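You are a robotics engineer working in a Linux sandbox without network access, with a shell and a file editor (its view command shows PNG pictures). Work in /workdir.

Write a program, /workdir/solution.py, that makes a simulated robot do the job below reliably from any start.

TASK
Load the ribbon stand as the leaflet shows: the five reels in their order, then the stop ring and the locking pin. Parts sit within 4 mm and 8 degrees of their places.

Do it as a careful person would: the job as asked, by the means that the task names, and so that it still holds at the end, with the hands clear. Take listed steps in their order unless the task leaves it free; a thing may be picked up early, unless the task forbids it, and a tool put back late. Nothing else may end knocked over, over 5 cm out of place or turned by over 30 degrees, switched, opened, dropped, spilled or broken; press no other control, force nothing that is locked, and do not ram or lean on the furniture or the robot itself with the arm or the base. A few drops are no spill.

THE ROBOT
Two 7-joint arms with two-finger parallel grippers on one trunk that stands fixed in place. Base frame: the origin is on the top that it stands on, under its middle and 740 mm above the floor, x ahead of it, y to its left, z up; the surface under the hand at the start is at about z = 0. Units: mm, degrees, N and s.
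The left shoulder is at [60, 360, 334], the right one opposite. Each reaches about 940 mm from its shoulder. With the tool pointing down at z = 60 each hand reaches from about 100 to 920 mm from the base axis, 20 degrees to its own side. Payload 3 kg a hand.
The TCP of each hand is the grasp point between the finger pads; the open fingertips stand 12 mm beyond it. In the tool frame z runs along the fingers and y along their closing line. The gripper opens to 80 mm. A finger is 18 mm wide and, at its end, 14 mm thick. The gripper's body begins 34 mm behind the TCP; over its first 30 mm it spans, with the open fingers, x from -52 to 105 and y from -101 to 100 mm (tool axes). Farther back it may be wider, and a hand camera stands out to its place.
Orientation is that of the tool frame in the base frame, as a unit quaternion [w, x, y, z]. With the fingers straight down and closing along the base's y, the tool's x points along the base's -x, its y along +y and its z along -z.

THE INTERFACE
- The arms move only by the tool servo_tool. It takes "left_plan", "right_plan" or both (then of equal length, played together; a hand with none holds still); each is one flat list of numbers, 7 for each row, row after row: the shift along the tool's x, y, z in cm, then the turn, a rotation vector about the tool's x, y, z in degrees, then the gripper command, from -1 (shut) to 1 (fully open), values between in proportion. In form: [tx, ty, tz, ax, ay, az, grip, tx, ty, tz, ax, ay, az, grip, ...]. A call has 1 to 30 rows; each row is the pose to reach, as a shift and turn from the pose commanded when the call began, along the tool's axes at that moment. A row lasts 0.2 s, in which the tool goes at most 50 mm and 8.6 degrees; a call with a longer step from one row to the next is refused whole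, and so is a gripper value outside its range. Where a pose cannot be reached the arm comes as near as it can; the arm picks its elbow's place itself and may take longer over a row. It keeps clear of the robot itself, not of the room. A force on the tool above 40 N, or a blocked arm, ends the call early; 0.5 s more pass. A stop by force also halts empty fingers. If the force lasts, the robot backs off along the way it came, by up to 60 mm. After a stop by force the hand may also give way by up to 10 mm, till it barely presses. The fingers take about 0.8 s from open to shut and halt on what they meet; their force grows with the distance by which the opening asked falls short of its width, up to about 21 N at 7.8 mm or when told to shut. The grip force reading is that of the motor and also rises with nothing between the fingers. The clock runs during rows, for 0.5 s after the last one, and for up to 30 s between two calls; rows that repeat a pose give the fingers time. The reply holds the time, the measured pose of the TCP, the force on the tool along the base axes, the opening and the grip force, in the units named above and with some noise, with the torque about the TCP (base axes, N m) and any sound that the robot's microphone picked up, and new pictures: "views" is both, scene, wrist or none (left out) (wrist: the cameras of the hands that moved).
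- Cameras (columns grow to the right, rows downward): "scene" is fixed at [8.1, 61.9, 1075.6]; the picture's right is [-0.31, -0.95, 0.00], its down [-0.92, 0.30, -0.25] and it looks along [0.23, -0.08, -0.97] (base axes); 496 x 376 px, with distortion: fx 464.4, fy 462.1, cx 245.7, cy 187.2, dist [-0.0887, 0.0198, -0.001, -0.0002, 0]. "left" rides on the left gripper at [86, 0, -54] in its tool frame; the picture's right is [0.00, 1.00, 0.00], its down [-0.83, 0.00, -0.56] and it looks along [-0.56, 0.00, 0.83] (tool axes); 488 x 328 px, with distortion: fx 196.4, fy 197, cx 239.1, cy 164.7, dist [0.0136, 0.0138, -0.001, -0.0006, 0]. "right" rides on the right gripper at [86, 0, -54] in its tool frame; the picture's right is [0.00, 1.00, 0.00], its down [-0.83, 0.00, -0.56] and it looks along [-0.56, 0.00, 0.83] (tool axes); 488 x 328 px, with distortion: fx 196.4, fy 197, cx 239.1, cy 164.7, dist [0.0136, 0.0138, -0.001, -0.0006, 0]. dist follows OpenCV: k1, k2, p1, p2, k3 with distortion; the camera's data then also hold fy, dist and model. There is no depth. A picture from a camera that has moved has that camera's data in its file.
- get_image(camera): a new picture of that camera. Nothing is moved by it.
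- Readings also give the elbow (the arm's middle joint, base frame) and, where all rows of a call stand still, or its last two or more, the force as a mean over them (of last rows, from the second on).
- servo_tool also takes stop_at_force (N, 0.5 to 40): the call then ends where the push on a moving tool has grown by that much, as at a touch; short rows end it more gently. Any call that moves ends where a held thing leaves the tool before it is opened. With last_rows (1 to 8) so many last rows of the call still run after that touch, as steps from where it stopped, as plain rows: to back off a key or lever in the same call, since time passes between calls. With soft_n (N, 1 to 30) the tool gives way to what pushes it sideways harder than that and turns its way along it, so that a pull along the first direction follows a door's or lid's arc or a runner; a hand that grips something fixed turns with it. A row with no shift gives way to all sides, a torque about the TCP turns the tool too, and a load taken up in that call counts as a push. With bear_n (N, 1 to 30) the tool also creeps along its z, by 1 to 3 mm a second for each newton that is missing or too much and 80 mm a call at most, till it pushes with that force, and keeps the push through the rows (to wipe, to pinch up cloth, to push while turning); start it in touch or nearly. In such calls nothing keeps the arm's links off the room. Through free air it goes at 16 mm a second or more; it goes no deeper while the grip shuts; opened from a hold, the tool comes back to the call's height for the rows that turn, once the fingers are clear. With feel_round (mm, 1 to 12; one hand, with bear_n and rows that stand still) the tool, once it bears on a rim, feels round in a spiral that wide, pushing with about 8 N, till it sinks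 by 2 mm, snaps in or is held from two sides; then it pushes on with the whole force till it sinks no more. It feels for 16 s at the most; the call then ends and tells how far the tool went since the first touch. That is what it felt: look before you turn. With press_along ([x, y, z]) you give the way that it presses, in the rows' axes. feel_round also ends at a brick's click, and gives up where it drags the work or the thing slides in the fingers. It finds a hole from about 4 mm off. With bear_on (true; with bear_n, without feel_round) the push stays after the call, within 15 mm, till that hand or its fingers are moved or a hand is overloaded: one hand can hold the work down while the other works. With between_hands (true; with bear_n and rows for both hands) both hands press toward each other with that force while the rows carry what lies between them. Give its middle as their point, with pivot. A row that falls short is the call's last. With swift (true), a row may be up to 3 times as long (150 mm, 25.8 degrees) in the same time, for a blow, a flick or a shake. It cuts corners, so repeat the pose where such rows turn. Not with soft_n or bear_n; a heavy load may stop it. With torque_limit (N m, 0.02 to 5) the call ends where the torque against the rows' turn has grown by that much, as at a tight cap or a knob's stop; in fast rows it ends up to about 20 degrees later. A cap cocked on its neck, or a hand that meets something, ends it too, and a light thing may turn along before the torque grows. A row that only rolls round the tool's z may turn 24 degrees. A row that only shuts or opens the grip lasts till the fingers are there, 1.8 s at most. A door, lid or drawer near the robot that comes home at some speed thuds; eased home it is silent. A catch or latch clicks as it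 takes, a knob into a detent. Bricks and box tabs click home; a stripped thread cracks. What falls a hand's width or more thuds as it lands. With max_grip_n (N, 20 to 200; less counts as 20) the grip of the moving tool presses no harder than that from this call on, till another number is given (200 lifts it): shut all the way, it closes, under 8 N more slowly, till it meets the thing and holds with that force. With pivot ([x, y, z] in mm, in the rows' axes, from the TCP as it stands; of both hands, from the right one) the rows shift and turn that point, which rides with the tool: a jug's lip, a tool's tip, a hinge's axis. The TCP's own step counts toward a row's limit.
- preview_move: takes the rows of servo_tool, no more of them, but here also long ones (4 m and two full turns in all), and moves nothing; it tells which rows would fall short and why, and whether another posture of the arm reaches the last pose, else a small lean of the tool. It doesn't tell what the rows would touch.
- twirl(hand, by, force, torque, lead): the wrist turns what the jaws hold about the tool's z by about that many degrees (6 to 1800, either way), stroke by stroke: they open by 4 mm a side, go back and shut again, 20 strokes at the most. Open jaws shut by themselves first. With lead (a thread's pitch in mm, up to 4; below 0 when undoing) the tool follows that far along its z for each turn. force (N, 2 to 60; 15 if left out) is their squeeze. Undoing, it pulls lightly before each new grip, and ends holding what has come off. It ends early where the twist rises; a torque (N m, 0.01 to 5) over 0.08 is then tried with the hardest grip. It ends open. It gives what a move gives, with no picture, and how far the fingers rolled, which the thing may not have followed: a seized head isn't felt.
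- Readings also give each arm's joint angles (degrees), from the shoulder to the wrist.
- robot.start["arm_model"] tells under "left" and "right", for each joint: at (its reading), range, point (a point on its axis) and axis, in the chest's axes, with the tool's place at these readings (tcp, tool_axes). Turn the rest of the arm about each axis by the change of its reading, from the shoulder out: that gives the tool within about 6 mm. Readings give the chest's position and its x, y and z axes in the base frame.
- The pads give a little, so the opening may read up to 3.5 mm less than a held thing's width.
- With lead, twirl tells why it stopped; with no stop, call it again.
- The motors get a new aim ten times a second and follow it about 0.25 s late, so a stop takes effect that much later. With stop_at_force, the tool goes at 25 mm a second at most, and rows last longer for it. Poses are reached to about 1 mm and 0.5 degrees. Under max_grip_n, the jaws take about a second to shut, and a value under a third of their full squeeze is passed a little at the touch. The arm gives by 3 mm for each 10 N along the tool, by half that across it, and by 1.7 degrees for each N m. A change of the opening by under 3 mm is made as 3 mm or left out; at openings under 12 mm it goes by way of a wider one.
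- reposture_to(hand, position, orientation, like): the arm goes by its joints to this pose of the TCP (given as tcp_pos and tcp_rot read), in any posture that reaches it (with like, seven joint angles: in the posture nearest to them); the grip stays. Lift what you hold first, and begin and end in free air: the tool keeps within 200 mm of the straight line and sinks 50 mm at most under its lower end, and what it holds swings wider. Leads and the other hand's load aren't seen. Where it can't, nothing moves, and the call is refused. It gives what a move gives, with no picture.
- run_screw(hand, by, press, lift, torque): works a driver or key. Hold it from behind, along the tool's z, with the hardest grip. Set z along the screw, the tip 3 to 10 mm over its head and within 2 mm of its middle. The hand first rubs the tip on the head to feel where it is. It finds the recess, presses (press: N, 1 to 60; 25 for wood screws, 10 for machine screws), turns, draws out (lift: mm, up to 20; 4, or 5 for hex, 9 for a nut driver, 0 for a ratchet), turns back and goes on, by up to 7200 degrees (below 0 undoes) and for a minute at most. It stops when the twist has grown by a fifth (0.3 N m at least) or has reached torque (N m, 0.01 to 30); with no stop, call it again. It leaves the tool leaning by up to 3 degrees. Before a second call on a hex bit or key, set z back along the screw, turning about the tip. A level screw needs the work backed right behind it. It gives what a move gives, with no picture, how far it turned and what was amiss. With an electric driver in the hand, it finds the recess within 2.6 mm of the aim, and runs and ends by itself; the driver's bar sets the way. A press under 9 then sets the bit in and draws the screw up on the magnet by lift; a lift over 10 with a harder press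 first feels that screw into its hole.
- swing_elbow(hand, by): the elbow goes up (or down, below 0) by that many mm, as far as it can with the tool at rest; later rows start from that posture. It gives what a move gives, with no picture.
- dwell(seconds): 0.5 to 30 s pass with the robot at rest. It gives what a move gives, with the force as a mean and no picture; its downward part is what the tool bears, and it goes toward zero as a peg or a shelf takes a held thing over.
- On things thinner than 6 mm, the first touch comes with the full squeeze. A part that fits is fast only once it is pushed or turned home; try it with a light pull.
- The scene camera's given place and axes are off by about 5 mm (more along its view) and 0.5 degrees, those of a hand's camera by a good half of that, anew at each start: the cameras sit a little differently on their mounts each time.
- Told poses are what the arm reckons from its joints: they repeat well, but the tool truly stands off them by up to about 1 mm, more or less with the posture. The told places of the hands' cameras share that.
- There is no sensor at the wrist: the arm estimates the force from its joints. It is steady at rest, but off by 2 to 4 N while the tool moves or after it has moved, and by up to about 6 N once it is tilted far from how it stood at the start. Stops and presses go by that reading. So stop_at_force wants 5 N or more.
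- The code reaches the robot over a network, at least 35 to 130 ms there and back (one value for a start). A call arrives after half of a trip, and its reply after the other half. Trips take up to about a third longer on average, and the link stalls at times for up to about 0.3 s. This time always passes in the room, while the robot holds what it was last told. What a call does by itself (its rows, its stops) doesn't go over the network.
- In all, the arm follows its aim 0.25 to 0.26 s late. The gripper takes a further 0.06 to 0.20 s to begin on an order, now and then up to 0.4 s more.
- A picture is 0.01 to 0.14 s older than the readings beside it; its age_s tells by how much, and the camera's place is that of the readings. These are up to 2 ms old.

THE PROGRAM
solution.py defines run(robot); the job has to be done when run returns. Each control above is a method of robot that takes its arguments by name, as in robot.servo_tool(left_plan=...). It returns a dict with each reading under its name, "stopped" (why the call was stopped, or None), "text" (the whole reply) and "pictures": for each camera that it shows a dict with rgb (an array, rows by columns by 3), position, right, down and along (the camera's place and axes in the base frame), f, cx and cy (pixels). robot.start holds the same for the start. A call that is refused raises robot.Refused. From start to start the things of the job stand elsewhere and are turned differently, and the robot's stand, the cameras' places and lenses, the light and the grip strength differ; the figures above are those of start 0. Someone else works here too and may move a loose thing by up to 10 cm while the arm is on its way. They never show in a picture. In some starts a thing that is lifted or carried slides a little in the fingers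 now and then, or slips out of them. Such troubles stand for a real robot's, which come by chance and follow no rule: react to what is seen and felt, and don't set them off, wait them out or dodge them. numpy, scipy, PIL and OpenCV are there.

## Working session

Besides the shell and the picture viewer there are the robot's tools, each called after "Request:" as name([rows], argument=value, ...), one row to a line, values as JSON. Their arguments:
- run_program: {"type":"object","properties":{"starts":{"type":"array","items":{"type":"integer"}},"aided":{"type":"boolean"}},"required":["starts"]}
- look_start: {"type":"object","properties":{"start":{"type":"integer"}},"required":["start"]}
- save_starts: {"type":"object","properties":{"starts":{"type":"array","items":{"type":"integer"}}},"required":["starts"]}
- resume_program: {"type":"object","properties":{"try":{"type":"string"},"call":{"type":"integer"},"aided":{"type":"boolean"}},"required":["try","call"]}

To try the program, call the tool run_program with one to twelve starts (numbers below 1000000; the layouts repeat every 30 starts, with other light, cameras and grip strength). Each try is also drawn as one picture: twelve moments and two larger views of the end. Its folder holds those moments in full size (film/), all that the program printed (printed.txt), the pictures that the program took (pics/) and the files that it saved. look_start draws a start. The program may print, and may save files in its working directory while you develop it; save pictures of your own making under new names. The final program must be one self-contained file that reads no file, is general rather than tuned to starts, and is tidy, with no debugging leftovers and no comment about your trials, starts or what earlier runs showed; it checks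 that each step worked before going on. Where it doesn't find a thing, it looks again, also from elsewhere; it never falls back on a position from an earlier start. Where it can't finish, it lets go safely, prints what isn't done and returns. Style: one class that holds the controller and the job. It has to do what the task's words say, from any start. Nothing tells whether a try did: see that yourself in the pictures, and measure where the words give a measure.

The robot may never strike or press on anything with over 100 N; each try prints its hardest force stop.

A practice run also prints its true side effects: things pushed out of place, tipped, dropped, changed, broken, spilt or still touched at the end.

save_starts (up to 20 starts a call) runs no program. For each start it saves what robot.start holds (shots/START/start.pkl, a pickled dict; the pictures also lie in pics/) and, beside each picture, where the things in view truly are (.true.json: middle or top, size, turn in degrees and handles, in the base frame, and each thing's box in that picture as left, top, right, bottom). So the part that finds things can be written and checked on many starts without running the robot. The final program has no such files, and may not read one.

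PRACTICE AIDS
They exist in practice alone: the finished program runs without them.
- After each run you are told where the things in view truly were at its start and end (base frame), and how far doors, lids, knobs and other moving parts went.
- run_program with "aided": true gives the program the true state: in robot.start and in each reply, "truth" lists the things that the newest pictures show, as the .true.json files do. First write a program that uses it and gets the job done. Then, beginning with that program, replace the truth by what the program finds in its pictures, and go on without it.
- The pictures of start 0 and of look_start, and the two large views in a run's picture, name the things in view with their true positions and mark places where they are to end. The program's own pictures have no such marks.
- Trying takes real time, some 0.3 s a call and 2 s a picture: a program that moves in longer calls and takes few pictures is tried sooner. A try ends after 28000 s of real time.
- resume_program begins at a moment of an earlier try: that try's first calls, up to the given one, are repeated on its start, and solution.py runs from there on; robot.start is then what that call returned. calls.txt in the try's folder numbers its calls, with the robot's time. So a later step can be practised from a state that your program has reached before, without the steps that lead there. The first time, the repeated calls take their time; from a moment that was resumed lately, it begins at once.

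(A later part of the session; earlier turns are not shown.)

```bash
cd /workdir && ls && wc -l src/* && cat src/a_space.py src/b_shapes.py
```

```text
base.py
built.py
bundle.pkl
bundle.py
cams.pkl
colours.npy
devlib.py
ex1.py
ex2.py
ex3.py
feas.py
g0.py
k0.py
m1.py
m2.py
m3.py
mk.py
mont.py
ortho.py
pics
runs
shots
solution.py
src
start0
t1.py
t2.py
t3.py
t4.py
t5.py
t6.py
t7.py
truth30.pkl
v
  116 src/a_space.py
  112 src/b_shapes.py
  216 src/c_vision.py
  115 src/d_arm.py
  330 src/e_job.py
   57 src/f_job.py
  100 src/g_job.py
   30 src/spy.py
    9 src/truth.py
   37 src/x1.py
   32 src/x2.py
   20 src/x3.py
 1174 total
"""Load the ribbon stand: five reels in the leaflet's order, the stop ring, the locking pin.

The hand cameras find each thing by fitting a model of it to colours and edges. Grips and
arm postures are chosen against a model of the room. Units are mm, degrees and N.
"""
import itertools
from types import SimpleNamespace as Record

import cv2
import numpy as np
from scipy.spatial.transform import Rotation

inv = np.linalg.inv
norm = np.linalg.norm


# ---------------------------------------------------------------- frames and solids

def nudge(step):
    """The frame(s) for a shift and a rotation vector, six numbers each."""
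    step = np.asarray(step, float)
    frame = np.zeros(step.shape[:-1] + (4, 4))
    spin = Rotation.from_rotvec(step[..., 3:].reshape(-1, 3), degrees=True)
    frame[..., :3, :3] = spin.as_matrix().reshape(step.shape[:-1] + (3, 3))
    frame[..., :3, 3] = step[..., :3]
    frame[..., 3, 3] = 1
    return frame


def step_between(start, end):
    """The shift and rotation vector from start to end, in the axes of start."""
    frame = inv(start) @ end
    spin = Rotation.from_matrix(frame[..., :3, :3].reshape(-1, 3, 3)).as_rotvec(degrees=True)
    return np.concatenate([frame[..., :3, 3], spin.reshape(frame.shape[:-2] + (3,))], -1)


def shift(x=0.0, y=0.0, z=0.0):
    frame = np.eye(4)
    frame[:3, 3] = x, y, z
    return frame


def turn(axis, degrees):
    frame = np.eye(4)
    i, j = {"x": (1, 2), "y": (2, 0), "z": (0, 1)}[axis]
    c, s = np.cos(np.radians(degrees)), np.sin(np.radians(degrees))
    frame[i, i], frame[i, j], frame[j, i], frame[j, j] = c, -s, s, c
    return frame


def carry(frame, points):
    return points @ frame[..., :3, :3].swapaxes(-1, -2) + frame[..., None, :3, 3]


def heading(frame):
    return np.degrees(np.arctan2(frame[1, 0], frame[0, 0]))


def levelled(frame):
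    """The frame rolled about its x until its y is level."""
    rise = np.degrees(np.arcsin(np.clip(frame[2, 0], -1, 1)))
    return shift(*frame[:3, 3]) @ turn("z", heading(frame)) @ turn("y", -rise)


def raised(frame, height):
    return shift(z=max(0.0, height - frame[2, 3])) @ frame


def box(low, high):
    low, high = np.array(low, float), np.array(high, float)
    return Record(frame=shift(*(low + high) / 2), half=(high - low) / 2, round=False)


def drum(start, end, radius):
    """A cylinder along x."""
    return Record(frame=shift((start + end) / 2), half=np.array([(end - start) / 2, radius, radius]), round=True)


def placed(frame, solids):
    return [Record(frame=frame @ s.frame, half=s.half, round=s.round) for s in solids]


def distance(solids, points):
    """Signed distance of each point from the nearest solid."""
    nearest = np.full(points.shape[:-1], np.inf)
    for solid in solids:
        x, y, z = np.moveaxis(np.abs((points - solid.frame[:3, 3]) @ solid.frame[:3, :3]), -1, 0)
        if solid.round:
            over = np.stack([x - solid.half[0], np.hypot(y, z) - solid.half[1]])
        else:
            over = np.stack([x - solid.half[0], y - solid.half[1], z - solid.half[2]])
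        outside = np.sqrt((np.maximum(over, 0) ** 2).sum(0))
        nearest = np.minimum(nearest, outside + np.minimum(over.max(0), 0))
    return nearest


def first_hit(solids, eye, rays, shrink=0.0):
    """How many ray lengths from the eye each ray meets a solid."""
    nearest = np.full(rays.shape[:-1], np.inf)
    for solid in solids:
        half = solid.half - shrink
        origin = (eye - solid.frame[:3, 3]) @ solid.frame[:3, :3]
        way = np.moveaxis(rays @ solid.frame[:3, :3], -1, 0) + 1e-9
        middle = [-o / w for o, w in zip(origin, way)]
        span = [h / np.abs(w) for h, w in zip(half, way)]
        if solid.round:
            square = way[1] ** 2 + way[2] ** 2
            mid = -(origin[1] * way[1] + origin[2] * way[2]) / square
            chord = mid ** 2 - (origin[1] ** 2 + origin[2] ** 2 - half[1] ** 2) / square
            middle[1:], span[1:] = [mid], [np.sign(chord) * np.sqrt(np.abs(chord))]
        enter = np.max(np.subtract(middle, span), 0)
        leave = np.min(np.add(middle, span), 0)
        nearest = np.minimum(nearest, np.where((enter < leave) & (enter > 0), enter, np.inf))
    return nearest


# ---------------------------------------------------------------- the things

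RED, GOLD, GREEN, PINK, BLUE, BROWN, BRASS, WOOD, PLY, BLACK, PAPER, WHITE, TABLE, UNSEEN = range(14)
SHADES = {      # hue and its play; least and greatest saturation; least and greatest brightness
    RED: (2, 12, 0.36, 2, 35, 300), GOLD: (42, 5, 0.45, 2, 60, 300), GREEN: (125, 45, 0.22, 2, 25, 300),
    PINK: (344, 14, 0.17, 0.62, 60, 300), BLUE: (212, 18, 0.18, 2, 40, 300), BROWN: (29.5, 4.5, 0.5, 2, 30, 300),
    BRASS: (55, 18, 0.36, 2, 30, 300), WOOD: (35, 6, 0.38, 0.68, 60, 300), PLY: (36, 10, 0.19, 0.4, 70, 300),
    BLACK: (0, 999, -1, 0.33, -50, 95), PAPER: (25, 45, -1, 0.16, 130, 300), WHITE: (0, 999, -1, 0.45, 45, 300),
    TABLE: (138, 32, 0.06, 0.24, 45, 300)}
REELS = {"red": (RED, 26), "gold": (GOLD, 20), "green": (GREEN, 26), "pink": (PINK, 20), "blue": (BLUE, 26)}
POST_FACE, ROD_TIP, CROSS_HOLE = -76.0, 79.2, 64.2      # along the stand, from its middle
ROD_HEIGHT, ROD_RADIUS, BORE = 95.15, 6.15, 6.33
PIN_SHOULDER, PIN_TIP = 25.0, 37.0                      # along the pin, from the middle of its head


def circle(count=48):
    angles = np.arange(count) * 2 * np.pi / count
    return np.c_[np.cos(angles), np.sin(angles)]


def oblong(width, height, across, upward):
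    corners = np.array([[1, -1], [1, 1], [-1, 1], [-1, -1], [1, -1]]) * [width / 2, height / 2]
    counts = (upward, across, upward, across)
    return np.concatenate([np.linspace(a, b, n, endpoint=False) for a, b, n in zip(corners, corners[1:], counts)])


def loft(section, profile, frame=np.eye(4)):
    """Sweep a section along x. A profile row is: x, scale, colour of the next band, its divisions."""
    bands = list(zip(profile, profile[1:]))
    rows = np.vstack([np.linspace(a[:2], b[:2], a[3], endpoint=False) for a, b in bands] + [profile[-1][:2]])
    along = np.broadcast_to(rows[:, None, :1], (len(rows), len(section), 1))
    here = carry(frame, np.concatenate([along, rows[:, None, 1:] * section], -1))
    there = np.roll(here, -1, 1)
    index = np.arange((len(rows) - 1) * len(section)).reshape(-1, len(section))
    return dict(
        centres=((here[:-1] + here[1:] + there[:-1] + there[1:]) / 4).reshape(-1, 3),
        areas=(np.cross(there[:-1] - here[1:], there[1:] - here[:-1]) / 2).reshape(-1, 3),
        colours=np.repeat([a[2] for a, _ in bands for _ in range(a[3])], len(section)),
        edges=np.vstack([np.stack([here[1:-1], there[1:-1]], 2), np.stack([there[:-1], there[1:]], 2)]).reshape(-1, 2, 3),
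        sides=np.vstack([np.stack([index[:-1], index[1:]], 2), np.stack([index, np.roll(index, -1, 1)], 2)]).reshape(-1, 2))


def thing(name, colour, meshes, solids, **facts):
    """A model: faces with outward area vectors, the edges between them, and evenly spread spots."""
    mesh = {key: np.concatenate([m[key] for m in meshes]) for key in meshes[0]}
    firsts = np.cumsum([0] + [len(m["centres"]) for m in meshes])
    mesh["sides"] = np.concatenate([m["sides"] + first for m, first in zip(meshes, firsts)])
    total = np.cumsum(norm(mesh["areas"], axis=1) * (mesh["colours"] != UNSEEN))
    spots = np.searchsorted(total, (np.arange(1, 301) * 0.618034) % 1 * total[-1])
    return Record(name=name, colour=colour, solids=solids, spots=spots, surface=total[-1], pose=None, on_rod=False, **mesh, **facts)


def reel(name):
    colour, width = REELS[name]
    a, b, rim, label = width / 2 + 0.1, width / 2 - 1.55, 27.85, 23.8
    profile = [(a, BORE, UNSEEN, 1), (-a, BORE, WHITE, 2), (-a, 11.95, colour, 3), (-a, label, WHITE, 1), (-a, rim, WHITE, 1),
               (-b, rim, WHITE, 1), (-b, 26.3, colour, 6), (b, 26.3, WHITE, 1), (b, rim, WHITE, 1), (a, rim, WHITE, 1),
               (a, label, colour, 3), (a, 11.95, WHITE, 2), (a, BORE, UNSEEN, 1), (a - 0.01, BORE)]
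    solids = [drum(-a, a, 26.4), drum(-a, -b, 28), drum(b, a, 28)]
    return thing(name + " reel", colour, [loft(circle(), profile)], solids, width=width, radius=28.0)


def stop_ring():
    profile = [(6, BORE, UNSEEN, 1), (-6, BORE, BROWN, 4), (-6, 17, BROWN, 1), (-5, 17.9, BROWN, 4),
               (5, 17.9, BROWN, 1), (6, 17, BROWN, 4), (6, BORE, UNSEEN, 1), (5.99, BORE)]
    return thing("stop ring", BROWN, [loft(circle(), profile)], [drum(-6, 6, 18)], width=12, radius=18.0)


def locking_pin():
    profile = [(-9, 0, RED, 2), (-9, 5.5, RED, 3), (-4.5, 10, RED, 5), (4.5, 10, RED, 3), (9, 5, RED, 1), (9, 3.5, BRASS, 12),
               (PIN_SHOULDER, 3.5, BRASS, 1), (PIN_SHOULDER, 2, BRASS, 6), (PIN_TIP - 2, 2, BRASS, 2), (PIN_TIP, 0.8, BRASS, 1), (PIN_TIP, 0)]
    solids = [drum(-9, 9, 6), drum(-5, 5, 10), drum(5, PIN_SHOULDER, 3.5), drum(PIN_SHOULDER, PIN_TIP - 1, 2)]
    return thing("locking pin", RED, [loft(circle(32), profile)], solids, width=10, radius=10.0)


def ribbon_stand():
    base = loft(oblong(102.8, 12, 14, 1), [(-97.7, 0, BLACK, 3), (-97.7, 1, BLACK, 24), (97.7, 1, BLACK, 3), (97.7, 0)], shift(z=6))
    post = loft(oblong(42, 104, 8, 16), [(-94.4, 0, WOOD, 4), (-94.4, 1, WOOD, 4), (-76.6, 1, WOOD, 4), (-76.6, 0)], shift(z=64))
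    rod = loft(circle(), [(POST_FACE + 3, ROD_RADIUS, WOOD, 50), (ROD_TIP - 4.3, ROD_RADIUS, WOOD, 3),
                          (ROD_TIP, 3.6, WOOD, 1), (ROD_TIP, 0)], shift(z=ROD_HEIGHT))
    hole = loft(circle(24), [(0, 2.6, WOOD, 1), (0, 2.25, UNSEEN, 1), (0, 0)],
                shift(CROSS_HOLE, 0, ROD_HEIGHT + ROD_RADIUS - 0.2) @ turn("y", -90))
    solids = [box((-97.7, -51.5, 0), (97.7, 51.5, 12)), box((-94.4, -21, 0), (-76.6, 21, 116))]
    solids += placed(shift(z=ROD_HEIGHT), [drum(POST_FACE, ROD_TIP - 3, ROD_RADIUS)])
    return thing("stand", BLACK, [base, post, rod, hole], solids)


def parts_board():
    slab = loft(oblong(210, 280, 20, 26), [(0, 0, UNSEEN, 1), (0, 1, PLY, 1), (16, 1, PLY, 12), (16, 0)],
                turn("z", 90) @ turn("y", -90) @ turn("x", 90))
    return thing("board", PLY, [slab], [box((-140, -105, 0), (140, 105, 16))])


SHEET = turn("y", -55)      # in the leaflet's frame: x up the sheet from its lower edge, z out of it


def leaflet():
    sheet = loft(oblong(420, 322, 30, 24), [(-2, 1, UNSEEN, 1), (0, 1, PAPER, 12), (0, 0)], SHEET @ shift(161) @ turn("y", -90))
    solids = placed(SHEET, [box((0, -210, -30), (322, 210, 0))]) + [box((100, -210, 0), (190, 210, 135))]
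    return thing("leaflet", PAPER, [sheet], solids)



def finger_pads(opening):
    """The clear edges of the two black pads in the tool's frame, as a model whose every edge is a contour."""
    lines = [((8.83, 1.5, 9.5), (8.83, 8.3, 9.5), 4), ((8.83, 9.3, 8.2), (8.83, 9.41, -4.6), 8),
             ((6.9, 7.62, -6.21), (-5.5, 7.58, -6.21), 6), ((-7.11, 1.5, -6.21), (-7.11, 6.6, -6.21), 4)]
    chains = [np.linspace(start, end, count + 1) + [0, opening / 2, 0] for start, end, count in lines]
    edges = np.concatenate([np.stack([chain[:-1], chain[1:]], 1) * [1, side, 1] for chain in chains for side in (1, -1)])
    return Record(edges=edges, sides=np.tile([0, 1], (len(edges), 1)), centres=np.zeros((2, 3)),
                  areas=np.array([[1, 0, 0], [-1, 0, 0]]), colours=np.array([BLACK, BLACK]), solids=[])
```

```bash
cd /workdir && cat src/c_vision.py src/d_arm.py
```

```text
# ---------------------------------------------------------------- pictures

def finger_solids(opening):
    inner = opening / 2
    finger = [box((-10, inner - 0.5, -14), (10, inner + 16, 13)), box((-12, inner, -40), (12, inner + 28, -12))]
    return finger + placed(turn("z", 180), finger)


def told_eye(picture):
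    eye = shift(*picture["position"])
    eye[:3, :3] = Rotation.from_matrix(np.transpose([picture[k] for k in ("right", "down", "along")])).as_matrix()
    return eye


def ramp(value, low, high, soft):
    return np.clip(np.minimum(value - low, high - value) / soft + 0.5, 0, 1)


def likeness(image):
    """For each colour a map of how well each pixel has it, from 0 to 1."""
    hue, saturation, brightness = np.moveaxis(cv2.cvtColor(image, cv2.COLOR_RGB2HSV), -1, 0)
    saturation = saturation * brightness / (brightness + 10)
    maps = np.zeros((UNSEEN,) + hue.shape, np.float32)
    for colour, (middle, play, pale, deep, dark, light) in SHADES.items():
        off = (hue - middle + 180) % 360 - 180
        maps[colour] = (ramp(off, -play, play, play / 2) * ramp(brightness, dark, light, 30)
                        * ramp(saturation, pale, deep, 0.03 + 0.25 * saturation))
    return maps


def make_view(picture, camera, opening):
    tool = told_eye(picture) @ inv(camera.told)
    image = cv2.GaussianBlur(picture["rgb"].astype(np.float32), (0, 0), 0.6) * camera.gains
    return Record(picture=picture, tool=tool, eye=tool @ camera.place, fingers=placed(tool, finger_solids(opening)),
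                  dist=picture["dist"], focal=np.array([picture["f"], picture["fy"]]),
                  centre=np.array([picture["cx"], picture["cy"]]), image=image, maps=likeness(image))


def pixels(view, points):
    """Where points, given in the camera's frame, show in the picture."""
    x, y = np.moveaxis(points[..., :2] / np.maximum(points[..., 2:], 1), -1, 0)
    k1, k2, p1, p2 = view.dist[:4]
    square = np.minimum(x * x + y * y, 4)
    swell = 1 + square * (k1 + k2 * square)
    return view.centre + view.focal * np.stack([x * swell + 2 * p1 * x * y + p2 * (square + 2 * x * x),
                                                y * swell + 2 * p2 * x * y + p1 * (square + 2 * y * y)], -1)


def inside(view, spots, border=0):
    return np.all((spots >= border) & (spots <= np.array(view.image.shape[1::-1]) - 1 - border), -1)


def rays_through(view, spots):
    """The rays through pixels, in the base frame, each one unit deep along the camera's axis."""
    lens = np.array([[view.focal[0], 0, view.centre[0]], [0, view.focal[1], view.centre[1]], [0, 0, 1]])
    flat = cv2.undistortPoints(spots.reshape(-1, 1, 2).astype(float), lens, np.array(view.dist)).reshape(spots.shape)
    return np.concatenate([flat, np.ones_like(flat[..., :1])], -1) @ view.eye[:3, :3].T


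def depth_map(view, solids):
    """How deep in the picture the first of the solids stands at each pixel."""
    height, width = view.image.shape[:2]
    rays = rays_through(view, np.dstack(np.meshgrid(np.arange(1.5, width, 4), np.arange(1.5, height, 4))))
    return first_hit(solids, view.eye[:3, 3], rays).repeat(4, 0).repeat(4, 1)[:height, :width]


def sample(view, maps, layers, points):
    """The maps' values where points, given in the camera's frame, show; and whether they are in the picture."""
    spots = pixels(view, points)
    shown = inside(view, spots) & (points[..., 2] > 15)
    columns, rows = np.moveaxis(np.where(shown[..., None], spots + 0.5, 0).astype(int), -1, 0)
    return [values[layers, rows, columns] if values.ndim == 3 else values[rows, columns] for values in maps], shown


def evidence(view, item):
    """For each colour a map of how each pixel speaks for (1) or against (-1) a thing's face of that colour."""
    maps = view.maps - view.maps[TABLE]
    if item.colour <= BROWN:
        maps[:BRASS] = 1.6 * view.maps[:BRASS] - 0.6
        maps[WHITE] = -(view.maps[item.colour] + view.maps[TABLE]) / 3
    return maps


def agreement(item, poses, sights, count=300):
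    """For each pose: the pixels that agree with the model less those that don't, and all that it shows in."""
    spots = item.spots[:count]
    normals = item.areas[spots] / norm(item.areas[spots], axis=1, keepdims=True)
    agree, area = np.zeros((2, len(poses)))
    for view, maps, depths in sights:
        to_camera = inv(view.eye) @ poses
        points = carry(to_camera, item.centres[spots])
        (votes, depth), shown = sample(view, (maps, depths), item.colours[spots], points)
        facing = np.maximum(0, -np.sum(normals @ to_camera[:, :3, :3].swapaxes(1, 2) * points, -1))
        cover = facing / np.maximum(points[..., 2], 15) ** 3 * (shown & (points[..., 2] < depth + 2))
        cover *= view.focal[0] ** 2 * item.surface / count
        agree += np.sum(cover * votes, 1)
        area += np.sum(cover, 1)
    return agree, area


def climb(seeds, worth, spread, rounds, chance):
    """Improve the best of the seed poses by ever smaller random steps; returns the best pose reached."""
    poses, worths = seeds, worth(seeds, 80)
    for keep, size in zip(np.geomspace(24, 1, rounds).round().astype(int), np.geomspace(1, 0.07, rounds)):
        poses = poses[np.argsort(-worths)[:keep]]
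        steps = chance.normal(size=(len(poses), max(16, 200 // len(poses)), 6)) * spread * size
        steps[:, 0] = 0
        trials = poses[:, None] @ nudge(steps)
        values = worth(trials.reshape(-1, 4, 4), 120 if size > 0.3 else 300).reshape(steps.shape[:2])
        poses, worths = trials[np.arange(len(poses)), values.argmax(1)], values.max(1)
    return poses[worths.argmax()]


def seeds_in(item, sights, heights, rests, chance):
    """Poses that put a thing where pixels of its colour are, turned at random from its resting attitudes."""
    points = []
    for view, maps, depths in sights:
        rows, columns = np.nonzero((maps[item.colour] > 0.3) & (depths > 0))
        if len(rows):
            chosen = chance.integers(len(rows), size=1600 // len(sights))
            rays = rays_through(view, np.c_[columns[chosen], rows[chosen]])
            reach = (chance.uniform(*heights, len(rays)) - view.eye[2, 3]) / np.minimum(rays[:, 2], -0.01)
            points.append(view.eye[:3, 3] + rays * reach[:, None])
    points = np.concatenate(points or [np.zeros((0, 3))])
    steps = np.c_[points, np.zeros((len(points), 2)), chance.uniform(-180, 180, len(points))]
    return nudge(steps) @ np.array(rests)[chance.integers(len(rests), size=len(points))]


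def outline(item, pose, view, others):
    """The model's visible contours: their points on the model, their pixels, normals and lengths."""
    eye = view.eye[:3, 3]
    to_camera = inv(view.eye) @ pose
    front = np.sum(item.areas * (inv(to_camera)[:3, 3] - item.centres), 1)[item.sides] > 0
    colours = item.colours[item.sides]
    edges = item.edges[(front[:, 0] != front[:, 1]) | (front.all(1) & (colours[:, 0] != colours[:, 1]))]
    points = edges.mean(1)
    ends = pixels(view, carry(to_camera, edges))
    spots, run = ends.mean(1), ends[:, 1] - ends[:, 0]
    length = norm(run, axis=1)
    rays = carry(pose, points) - eye
    shown = inside(view, spots, 5) & (carry(to_camera, points)[:, 2] > 15) & (length > 0.2)
    shown &= first_hit(placed(pose, item.solids), eye, rays, 0.4) > 1
    shown &= first_hit(view.fingers + others, eye, rays) > 1 - 1 / norm(rays, axis=1)
    return points[shown], spots[shown], run[shown, ::-1] * [-1, 1] / length[shown, None], length[shown]


def nearest_edges(view, spots, normals, reach):
    """How far along its normal the clearest edge lies from each spot, and how sharp that edge is."""
    steps = np.arange(-reach - 1.5, reach + 1.51, 0.25)
    lines = spots[:, None] + normals[:, None] * steps[:, None]
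    sideways = normals[:, None, ::-1] * [1, -1]
    profile = np.mean([cv2.remap(view.image, (lines + sideways * k).astype(np.float32), None, cv2.INTER_CUBIC,
                                 borderMode=cv2.BORDER_REPLICATE) for k in (-1, 0, 1)], 0)
    slope = norm(profile[:, 4:] - profile[:, :-4], axis=2)
    middle, steps = slope[:, 2:-2], steps[4:-4]
    peaks = middle * (middle >= slope[:, 1:-3]) * (middle >= slope[:, 3:-1])
    best = (peaks * np.exp(-0.5 * (steps / reach) ** 2)).argmax(1)
    rows = np.arange(len(best))
    before, at, after = (slope[rows, best + k] for k in (0, 2, 4))
    between = np.clip((before - after) / np.minimum(before - 2 * at + after, -1e-6), -2, 2)
    return steps[best] + between / 4, peaks[rows, best]


def fit_edges(item, pose, views, others, spread, reaches=(3, 2, 1.5, 1.2)):
    """Draw the model's contours onto the pictures' edges: the pose, and the share of them that lie on one."""
    state, spread, share = np.zeros(6), np.array(spread, float), 0.0
    for reach in reaches:
        found = []
        for view in views:
            points, spots, normals, length = outline(item, pose @ nudge(state), view, others)
            if len(points):
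                off, sharp = nearest_edges(view, spots, normals, reach)
                weight = np.minimum(sharp / 30, 1) * (sharp > 6) * np.minimum(length / 3, 1)
                found.append((view, points, spots + normals * off[:, None], normals, weight))
        if not found:
            return pose, 0.0
        weights = np.concatenate([f[4] for f in found])
        for _ in range(3):
            poses = pose @ nudge(state + np.vstack([np.zeros(6), 1e-3 * np.eye(6)]))
            misses = np.hstack([np.sum((pixels(view, carry(inv(view.eye) @ poses, points)) - seen) * normals, -1)
                                for view, points, seen, normals, _ in found])
            miss, slopes = misses[0], (misses[1:] - misses[0]) / 1e-3
            trust = slopes * weights / (1 + (miss / (reach / 4)) ** 2) / 0.5 ** 2
            state -= np.linalg.solve(trust @ slopes.T + np.diag(spread ** -2), trust @ miss + state / spread ** 2)
        share = np.mean((np.abs(miss) < 0.8) & (weights > 0))
    return pose @ nudge(state), share


def calibrate(camera, views, opening):
    """Find how a camera sits on its mount, and its colour cast, from the fingers in its pictures."""
    views = [Record(**{**vars(view), "eye": camera.place, "fingers": []}) for view in views]
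    fits = [fit_edges(finger_pads(opening), shift(*start), views, [], (9, 9, 9, 0.3, 0.3, 0.3), (6, 4, 3, 2, 1.5, 1.2))
            for start in itertools.product((0, -4, 4), repeat=3)]
    pose, share = max(fits, key=lambda fit: fit[1])
    camera.place = inv(pose) @ camera.place
    flanks = np.array([(9, side * (opening / 2 + y), z) for side in (1, -1) for y, z in ((12, 4), (12.5, 0), (13, -3), (17, -15))])
    columns, rows = pixels(views[0], carry(inv(camera.place), flanks)).round().astype(int).T
    grey = np.median([view.image[rows, columns] for view in views], (0, 1))
    camera.gains = camera.gains * grey.mean() / grey
    return share


def ground_map(views, colour, points):
    """How well each point has a colour, in the view that shows it best."""
    found = [sample(view, [view.maps[colour]], None, carry(inv(view.eye), points)) for view in views]
    return np.max([values * shown for (values,), shown in found], 0)


def table_ends(views):
    """How far the table top reaches: to the right, to the left and ahead."""
    ahead, across = np.arange(100, 1000, 10.0), np.arange(-1000, 1001, 10.0)
    top = ground_map(views, TABLE, np.dstack(np.meshgrid(ahead, across, [0.0], indexing="ij")))
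    top = cv2.medianBlur(top.astype(np.float32), 3) > 0.5
    columns, rows = across[top[:40].mean(0) > 0.5], ahead[top.mean(1) > 0.15]
    return columns.min(), columns.max(), rows.max()

# ---------------------------------------------------------------- the arms

DOWN = turn("x", 180)       # a tool that points down, with its camera on the side of +x
UPRIGHT = turn("y", -90)
MAST = [box((-110, -30, 0), (82, 30, 110))] + placed(UPRIGHT, [drum(0, 45, 54)])
MAST += placed(shift(z=100) @ turn("y", -12), [box((-30, -18, 0), (12, 18, 1000))])


def hand_balls(opening):
    """Balls (x, y, z, radius) that cover the gripper and its camera, in the tool's frame."""
    balls = [(x, side * (opening / 2 + share * thick), z, 0)
             for z, thick in ((12, 14), (2, 14), (-8, 16), (-20, 21), (-32, 26))
             for x in (-9, 0, 9) for share in (0, 0.5, 1) for side in (-1, 1)]
    balls += [(x, y, -45, 15) for x in (-20, 0, 20) for y in np.linspace(-90, 90, 11)]
    balls += [(0, y, -72, 38) for y in np.linspace(-68, 68, 5)]
    balls += [(-42, 0, -55, 17), (-40, 0, -80, 20), (86, 0, -56, 24), (55, 0, -78, 26)]
    return np.array(balls, float)


def part_balls(part, frame):
    return np.c_[carry(frame, part.centres[part.spots[:120]]), np.zeros(120)]


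def make_arm(model, chest):
    """Joint twists from the arm's model, and balls that cover its links."""
    axes = np.array(model["axis"]) @ chest[:3, :3].T
    axes /= norm(axes, axis=1, keepdims=True)
    points = carry(chest, np.array(model["point"]))
    tool = shift(*model["tcp"])
    tool[:3, :3] = Rotation.from_matrix(np.transpose(model["tool_axes"])).as_matrix()
    tool = chest @ tool
    twists = np.zeros((7, 4, 4))
    twists[:, :3, :3] = np.cross(np.eye(3), axes[:, None])
    twists[:, :3, 3] = np.cross(points, axes)
    shoulder, elbow, wrist = points[1], points[3], points[5]
    forearm = axes[4] * np.sign(axes[4] @ (wrist - elbow))
    balls = [(0, shoulder + axes[1] * k, 68) for k in (-62, 62)]
    balls += [(1, shoulder + (points[2] - shoulder) * k, 72) for k in (0.45, 0.8)]
    balls += [(2, elbow + axes[3] * k, 70) for k in (-55, 0, 55)]
    balls += [(4, wrist - forearm * back + axes[5] * out, radius) for back, out, radius in
              ((370, 0, 72), (290, 0, 72), (220, 10, 70), (150, 55, 58), (75, 78, 56), (0, 78, 62), (0, 0, 64))]
    balls += [(5, tool[:3, 3] - tool[:3, 2] * back, 58) for back in (145, 200, 240)]
    links, centres, radii = map(np.array, zip(*balls))
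    column = placed(shift(*shoulder[:2]) @ UPRIGHT, [drum(0, 70, 74), drum(70, shoulder[2] + 70, 61)])
    foot = placed(shift(*shoulder[:2]), [box((-160, -100, 0), (20, 100, 140))])
    return Record(zero=np.array(model["at"]), limits=np.array(model["range"]).T, axes=axes, points=points, tool=tool,
                  twists=twists, links=links, centres=centres, radii=radii, base=column + foot)


def link_frames(arm, joints):
    angles = np.radians(joints - arm.zero)[..., None, None]
    frames = np.eye(4) + np.sin(angles) * arm.twists + (1 - np.cos(angles)) * (arm.twists @ arm.twists)
    for k in range(1, 7):
        frames[..., k, :, :] = frames[..., k - 1, :, :] @ frames[..., k, :, :]
    return frames


def tool_at(arm, joints):
    return link_frames(arm, joints)[..., 6, :, :] @ arm.tool


def follow(arm, joints, goal, rounds):
    """Postures led to a tool pose by the least joint motion, and whether each got there."""
    for _ in range(rounds + 1):
        frames = link_frames(arm, joints)
        tool = frames[:, 6] @ arm.tool
        step = step_between(tool, goal).reshape(-1, 2, 3) * [[1 / 300], [np.pi / 180]]
        error = (step @ tool[:, :3, :3].swapaxes(1, 2)).reshape(-1, 6)
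        size = norm(error, axis=1)
        axes = (frames[..., :3, :3] @ arm.axes[..., None])[..., 0]
        points = (frames[..., :3, :3] @ arm.points[..., None])[..., 0] + frames[..., :3, 3]
        effect = np.concatenate([np.cross(axes, tool[:, None, :3, 3] - points) / 300, axes], -1)
        push = np.linalg.solve(effect.swapaxes(1, 2) @ effect + 2e-3 * np.eye(6), error[..., None])
        change = np.degrees(effect @ push)[..., 0] / np.maximum(1, size / 0.5)[:, None]
        joints = np.clip(joints + change, *arm.limits)
    return joints, size < 2e-3


def postures_along(arm, poses):
    """Joint tracks (track, step, joint) that run through the tool poses well inside the limits."""
    side = np.sign(arm.axes[0, 2])
    aim = side * np.degrees(np.arctan2(*(poses[0][:3, 3] - arm.points[0])[1::-1]))
    seeds = np.array([(aim + swing, lean, twist, 130, 0, 50, roll) for swing, twist in
                      ((0, 0), (-35, 35), (35, -35), (35, 35), (-35, -35), (-70, 70), (70, -70))
                      for lean in (-30, 25) for roll in (-160, -45, 70)], float)
    joints, there = follow(arm, seeds, poses[0], 16)
    joints = joints[there]
    track = joints[np.unique(np.round(joints / 12), axis=0, return_index=True)[1], None]
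    for start, end in zip(poses[:1] + poses, poses):
        step = step_between(start, end)
        count = int(max(norm(step[:3]) / 35, norm(step[3:]) / 8)) + 1
        for k in range(1, count + 1):
            if not len(track):
                return track
            joints, there = follow(arm, track[:, -1], start @ nudge(step * k / count), 2)
            inside = np.all((joints > arm.limits[0] + 5) & (joints < arm.limits[1] - 5), 1)
            track = np.concatenate([track, joints[:, None]], 1)[there & inside]
    return track


def arm_balls(arm, joints, extra):
    """Centres and radii of the links' balls, followed by extra balls that ride with the tool."""
    frames = link_frames(arm, joints)
    links = frames[..., arm.links, :, :]
    centres = (links[..., :3, :3] @ arm.centres[..., None])[..., 0] + links[..., :3, 3]
    riding = carry(frames[..., 6, :, :] @ arm.tool, extra[:, :3])
    return np.concatenate([centres, riding], -2), np.r_[arm.radii, extra[:, 3]]


def strain(arm, track):
    """How awkward each joint track is: near a limit, or with the elbow swung out."""
    room = np.minimum(track - arm.limits[0], arm.limits[1] - track).min((1, 2))
    return np.maximum(0, 20 - room) / 6 + (np.abs(track[..., 2]) + np.abs(track[..., 4])).max(1) / 90
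```

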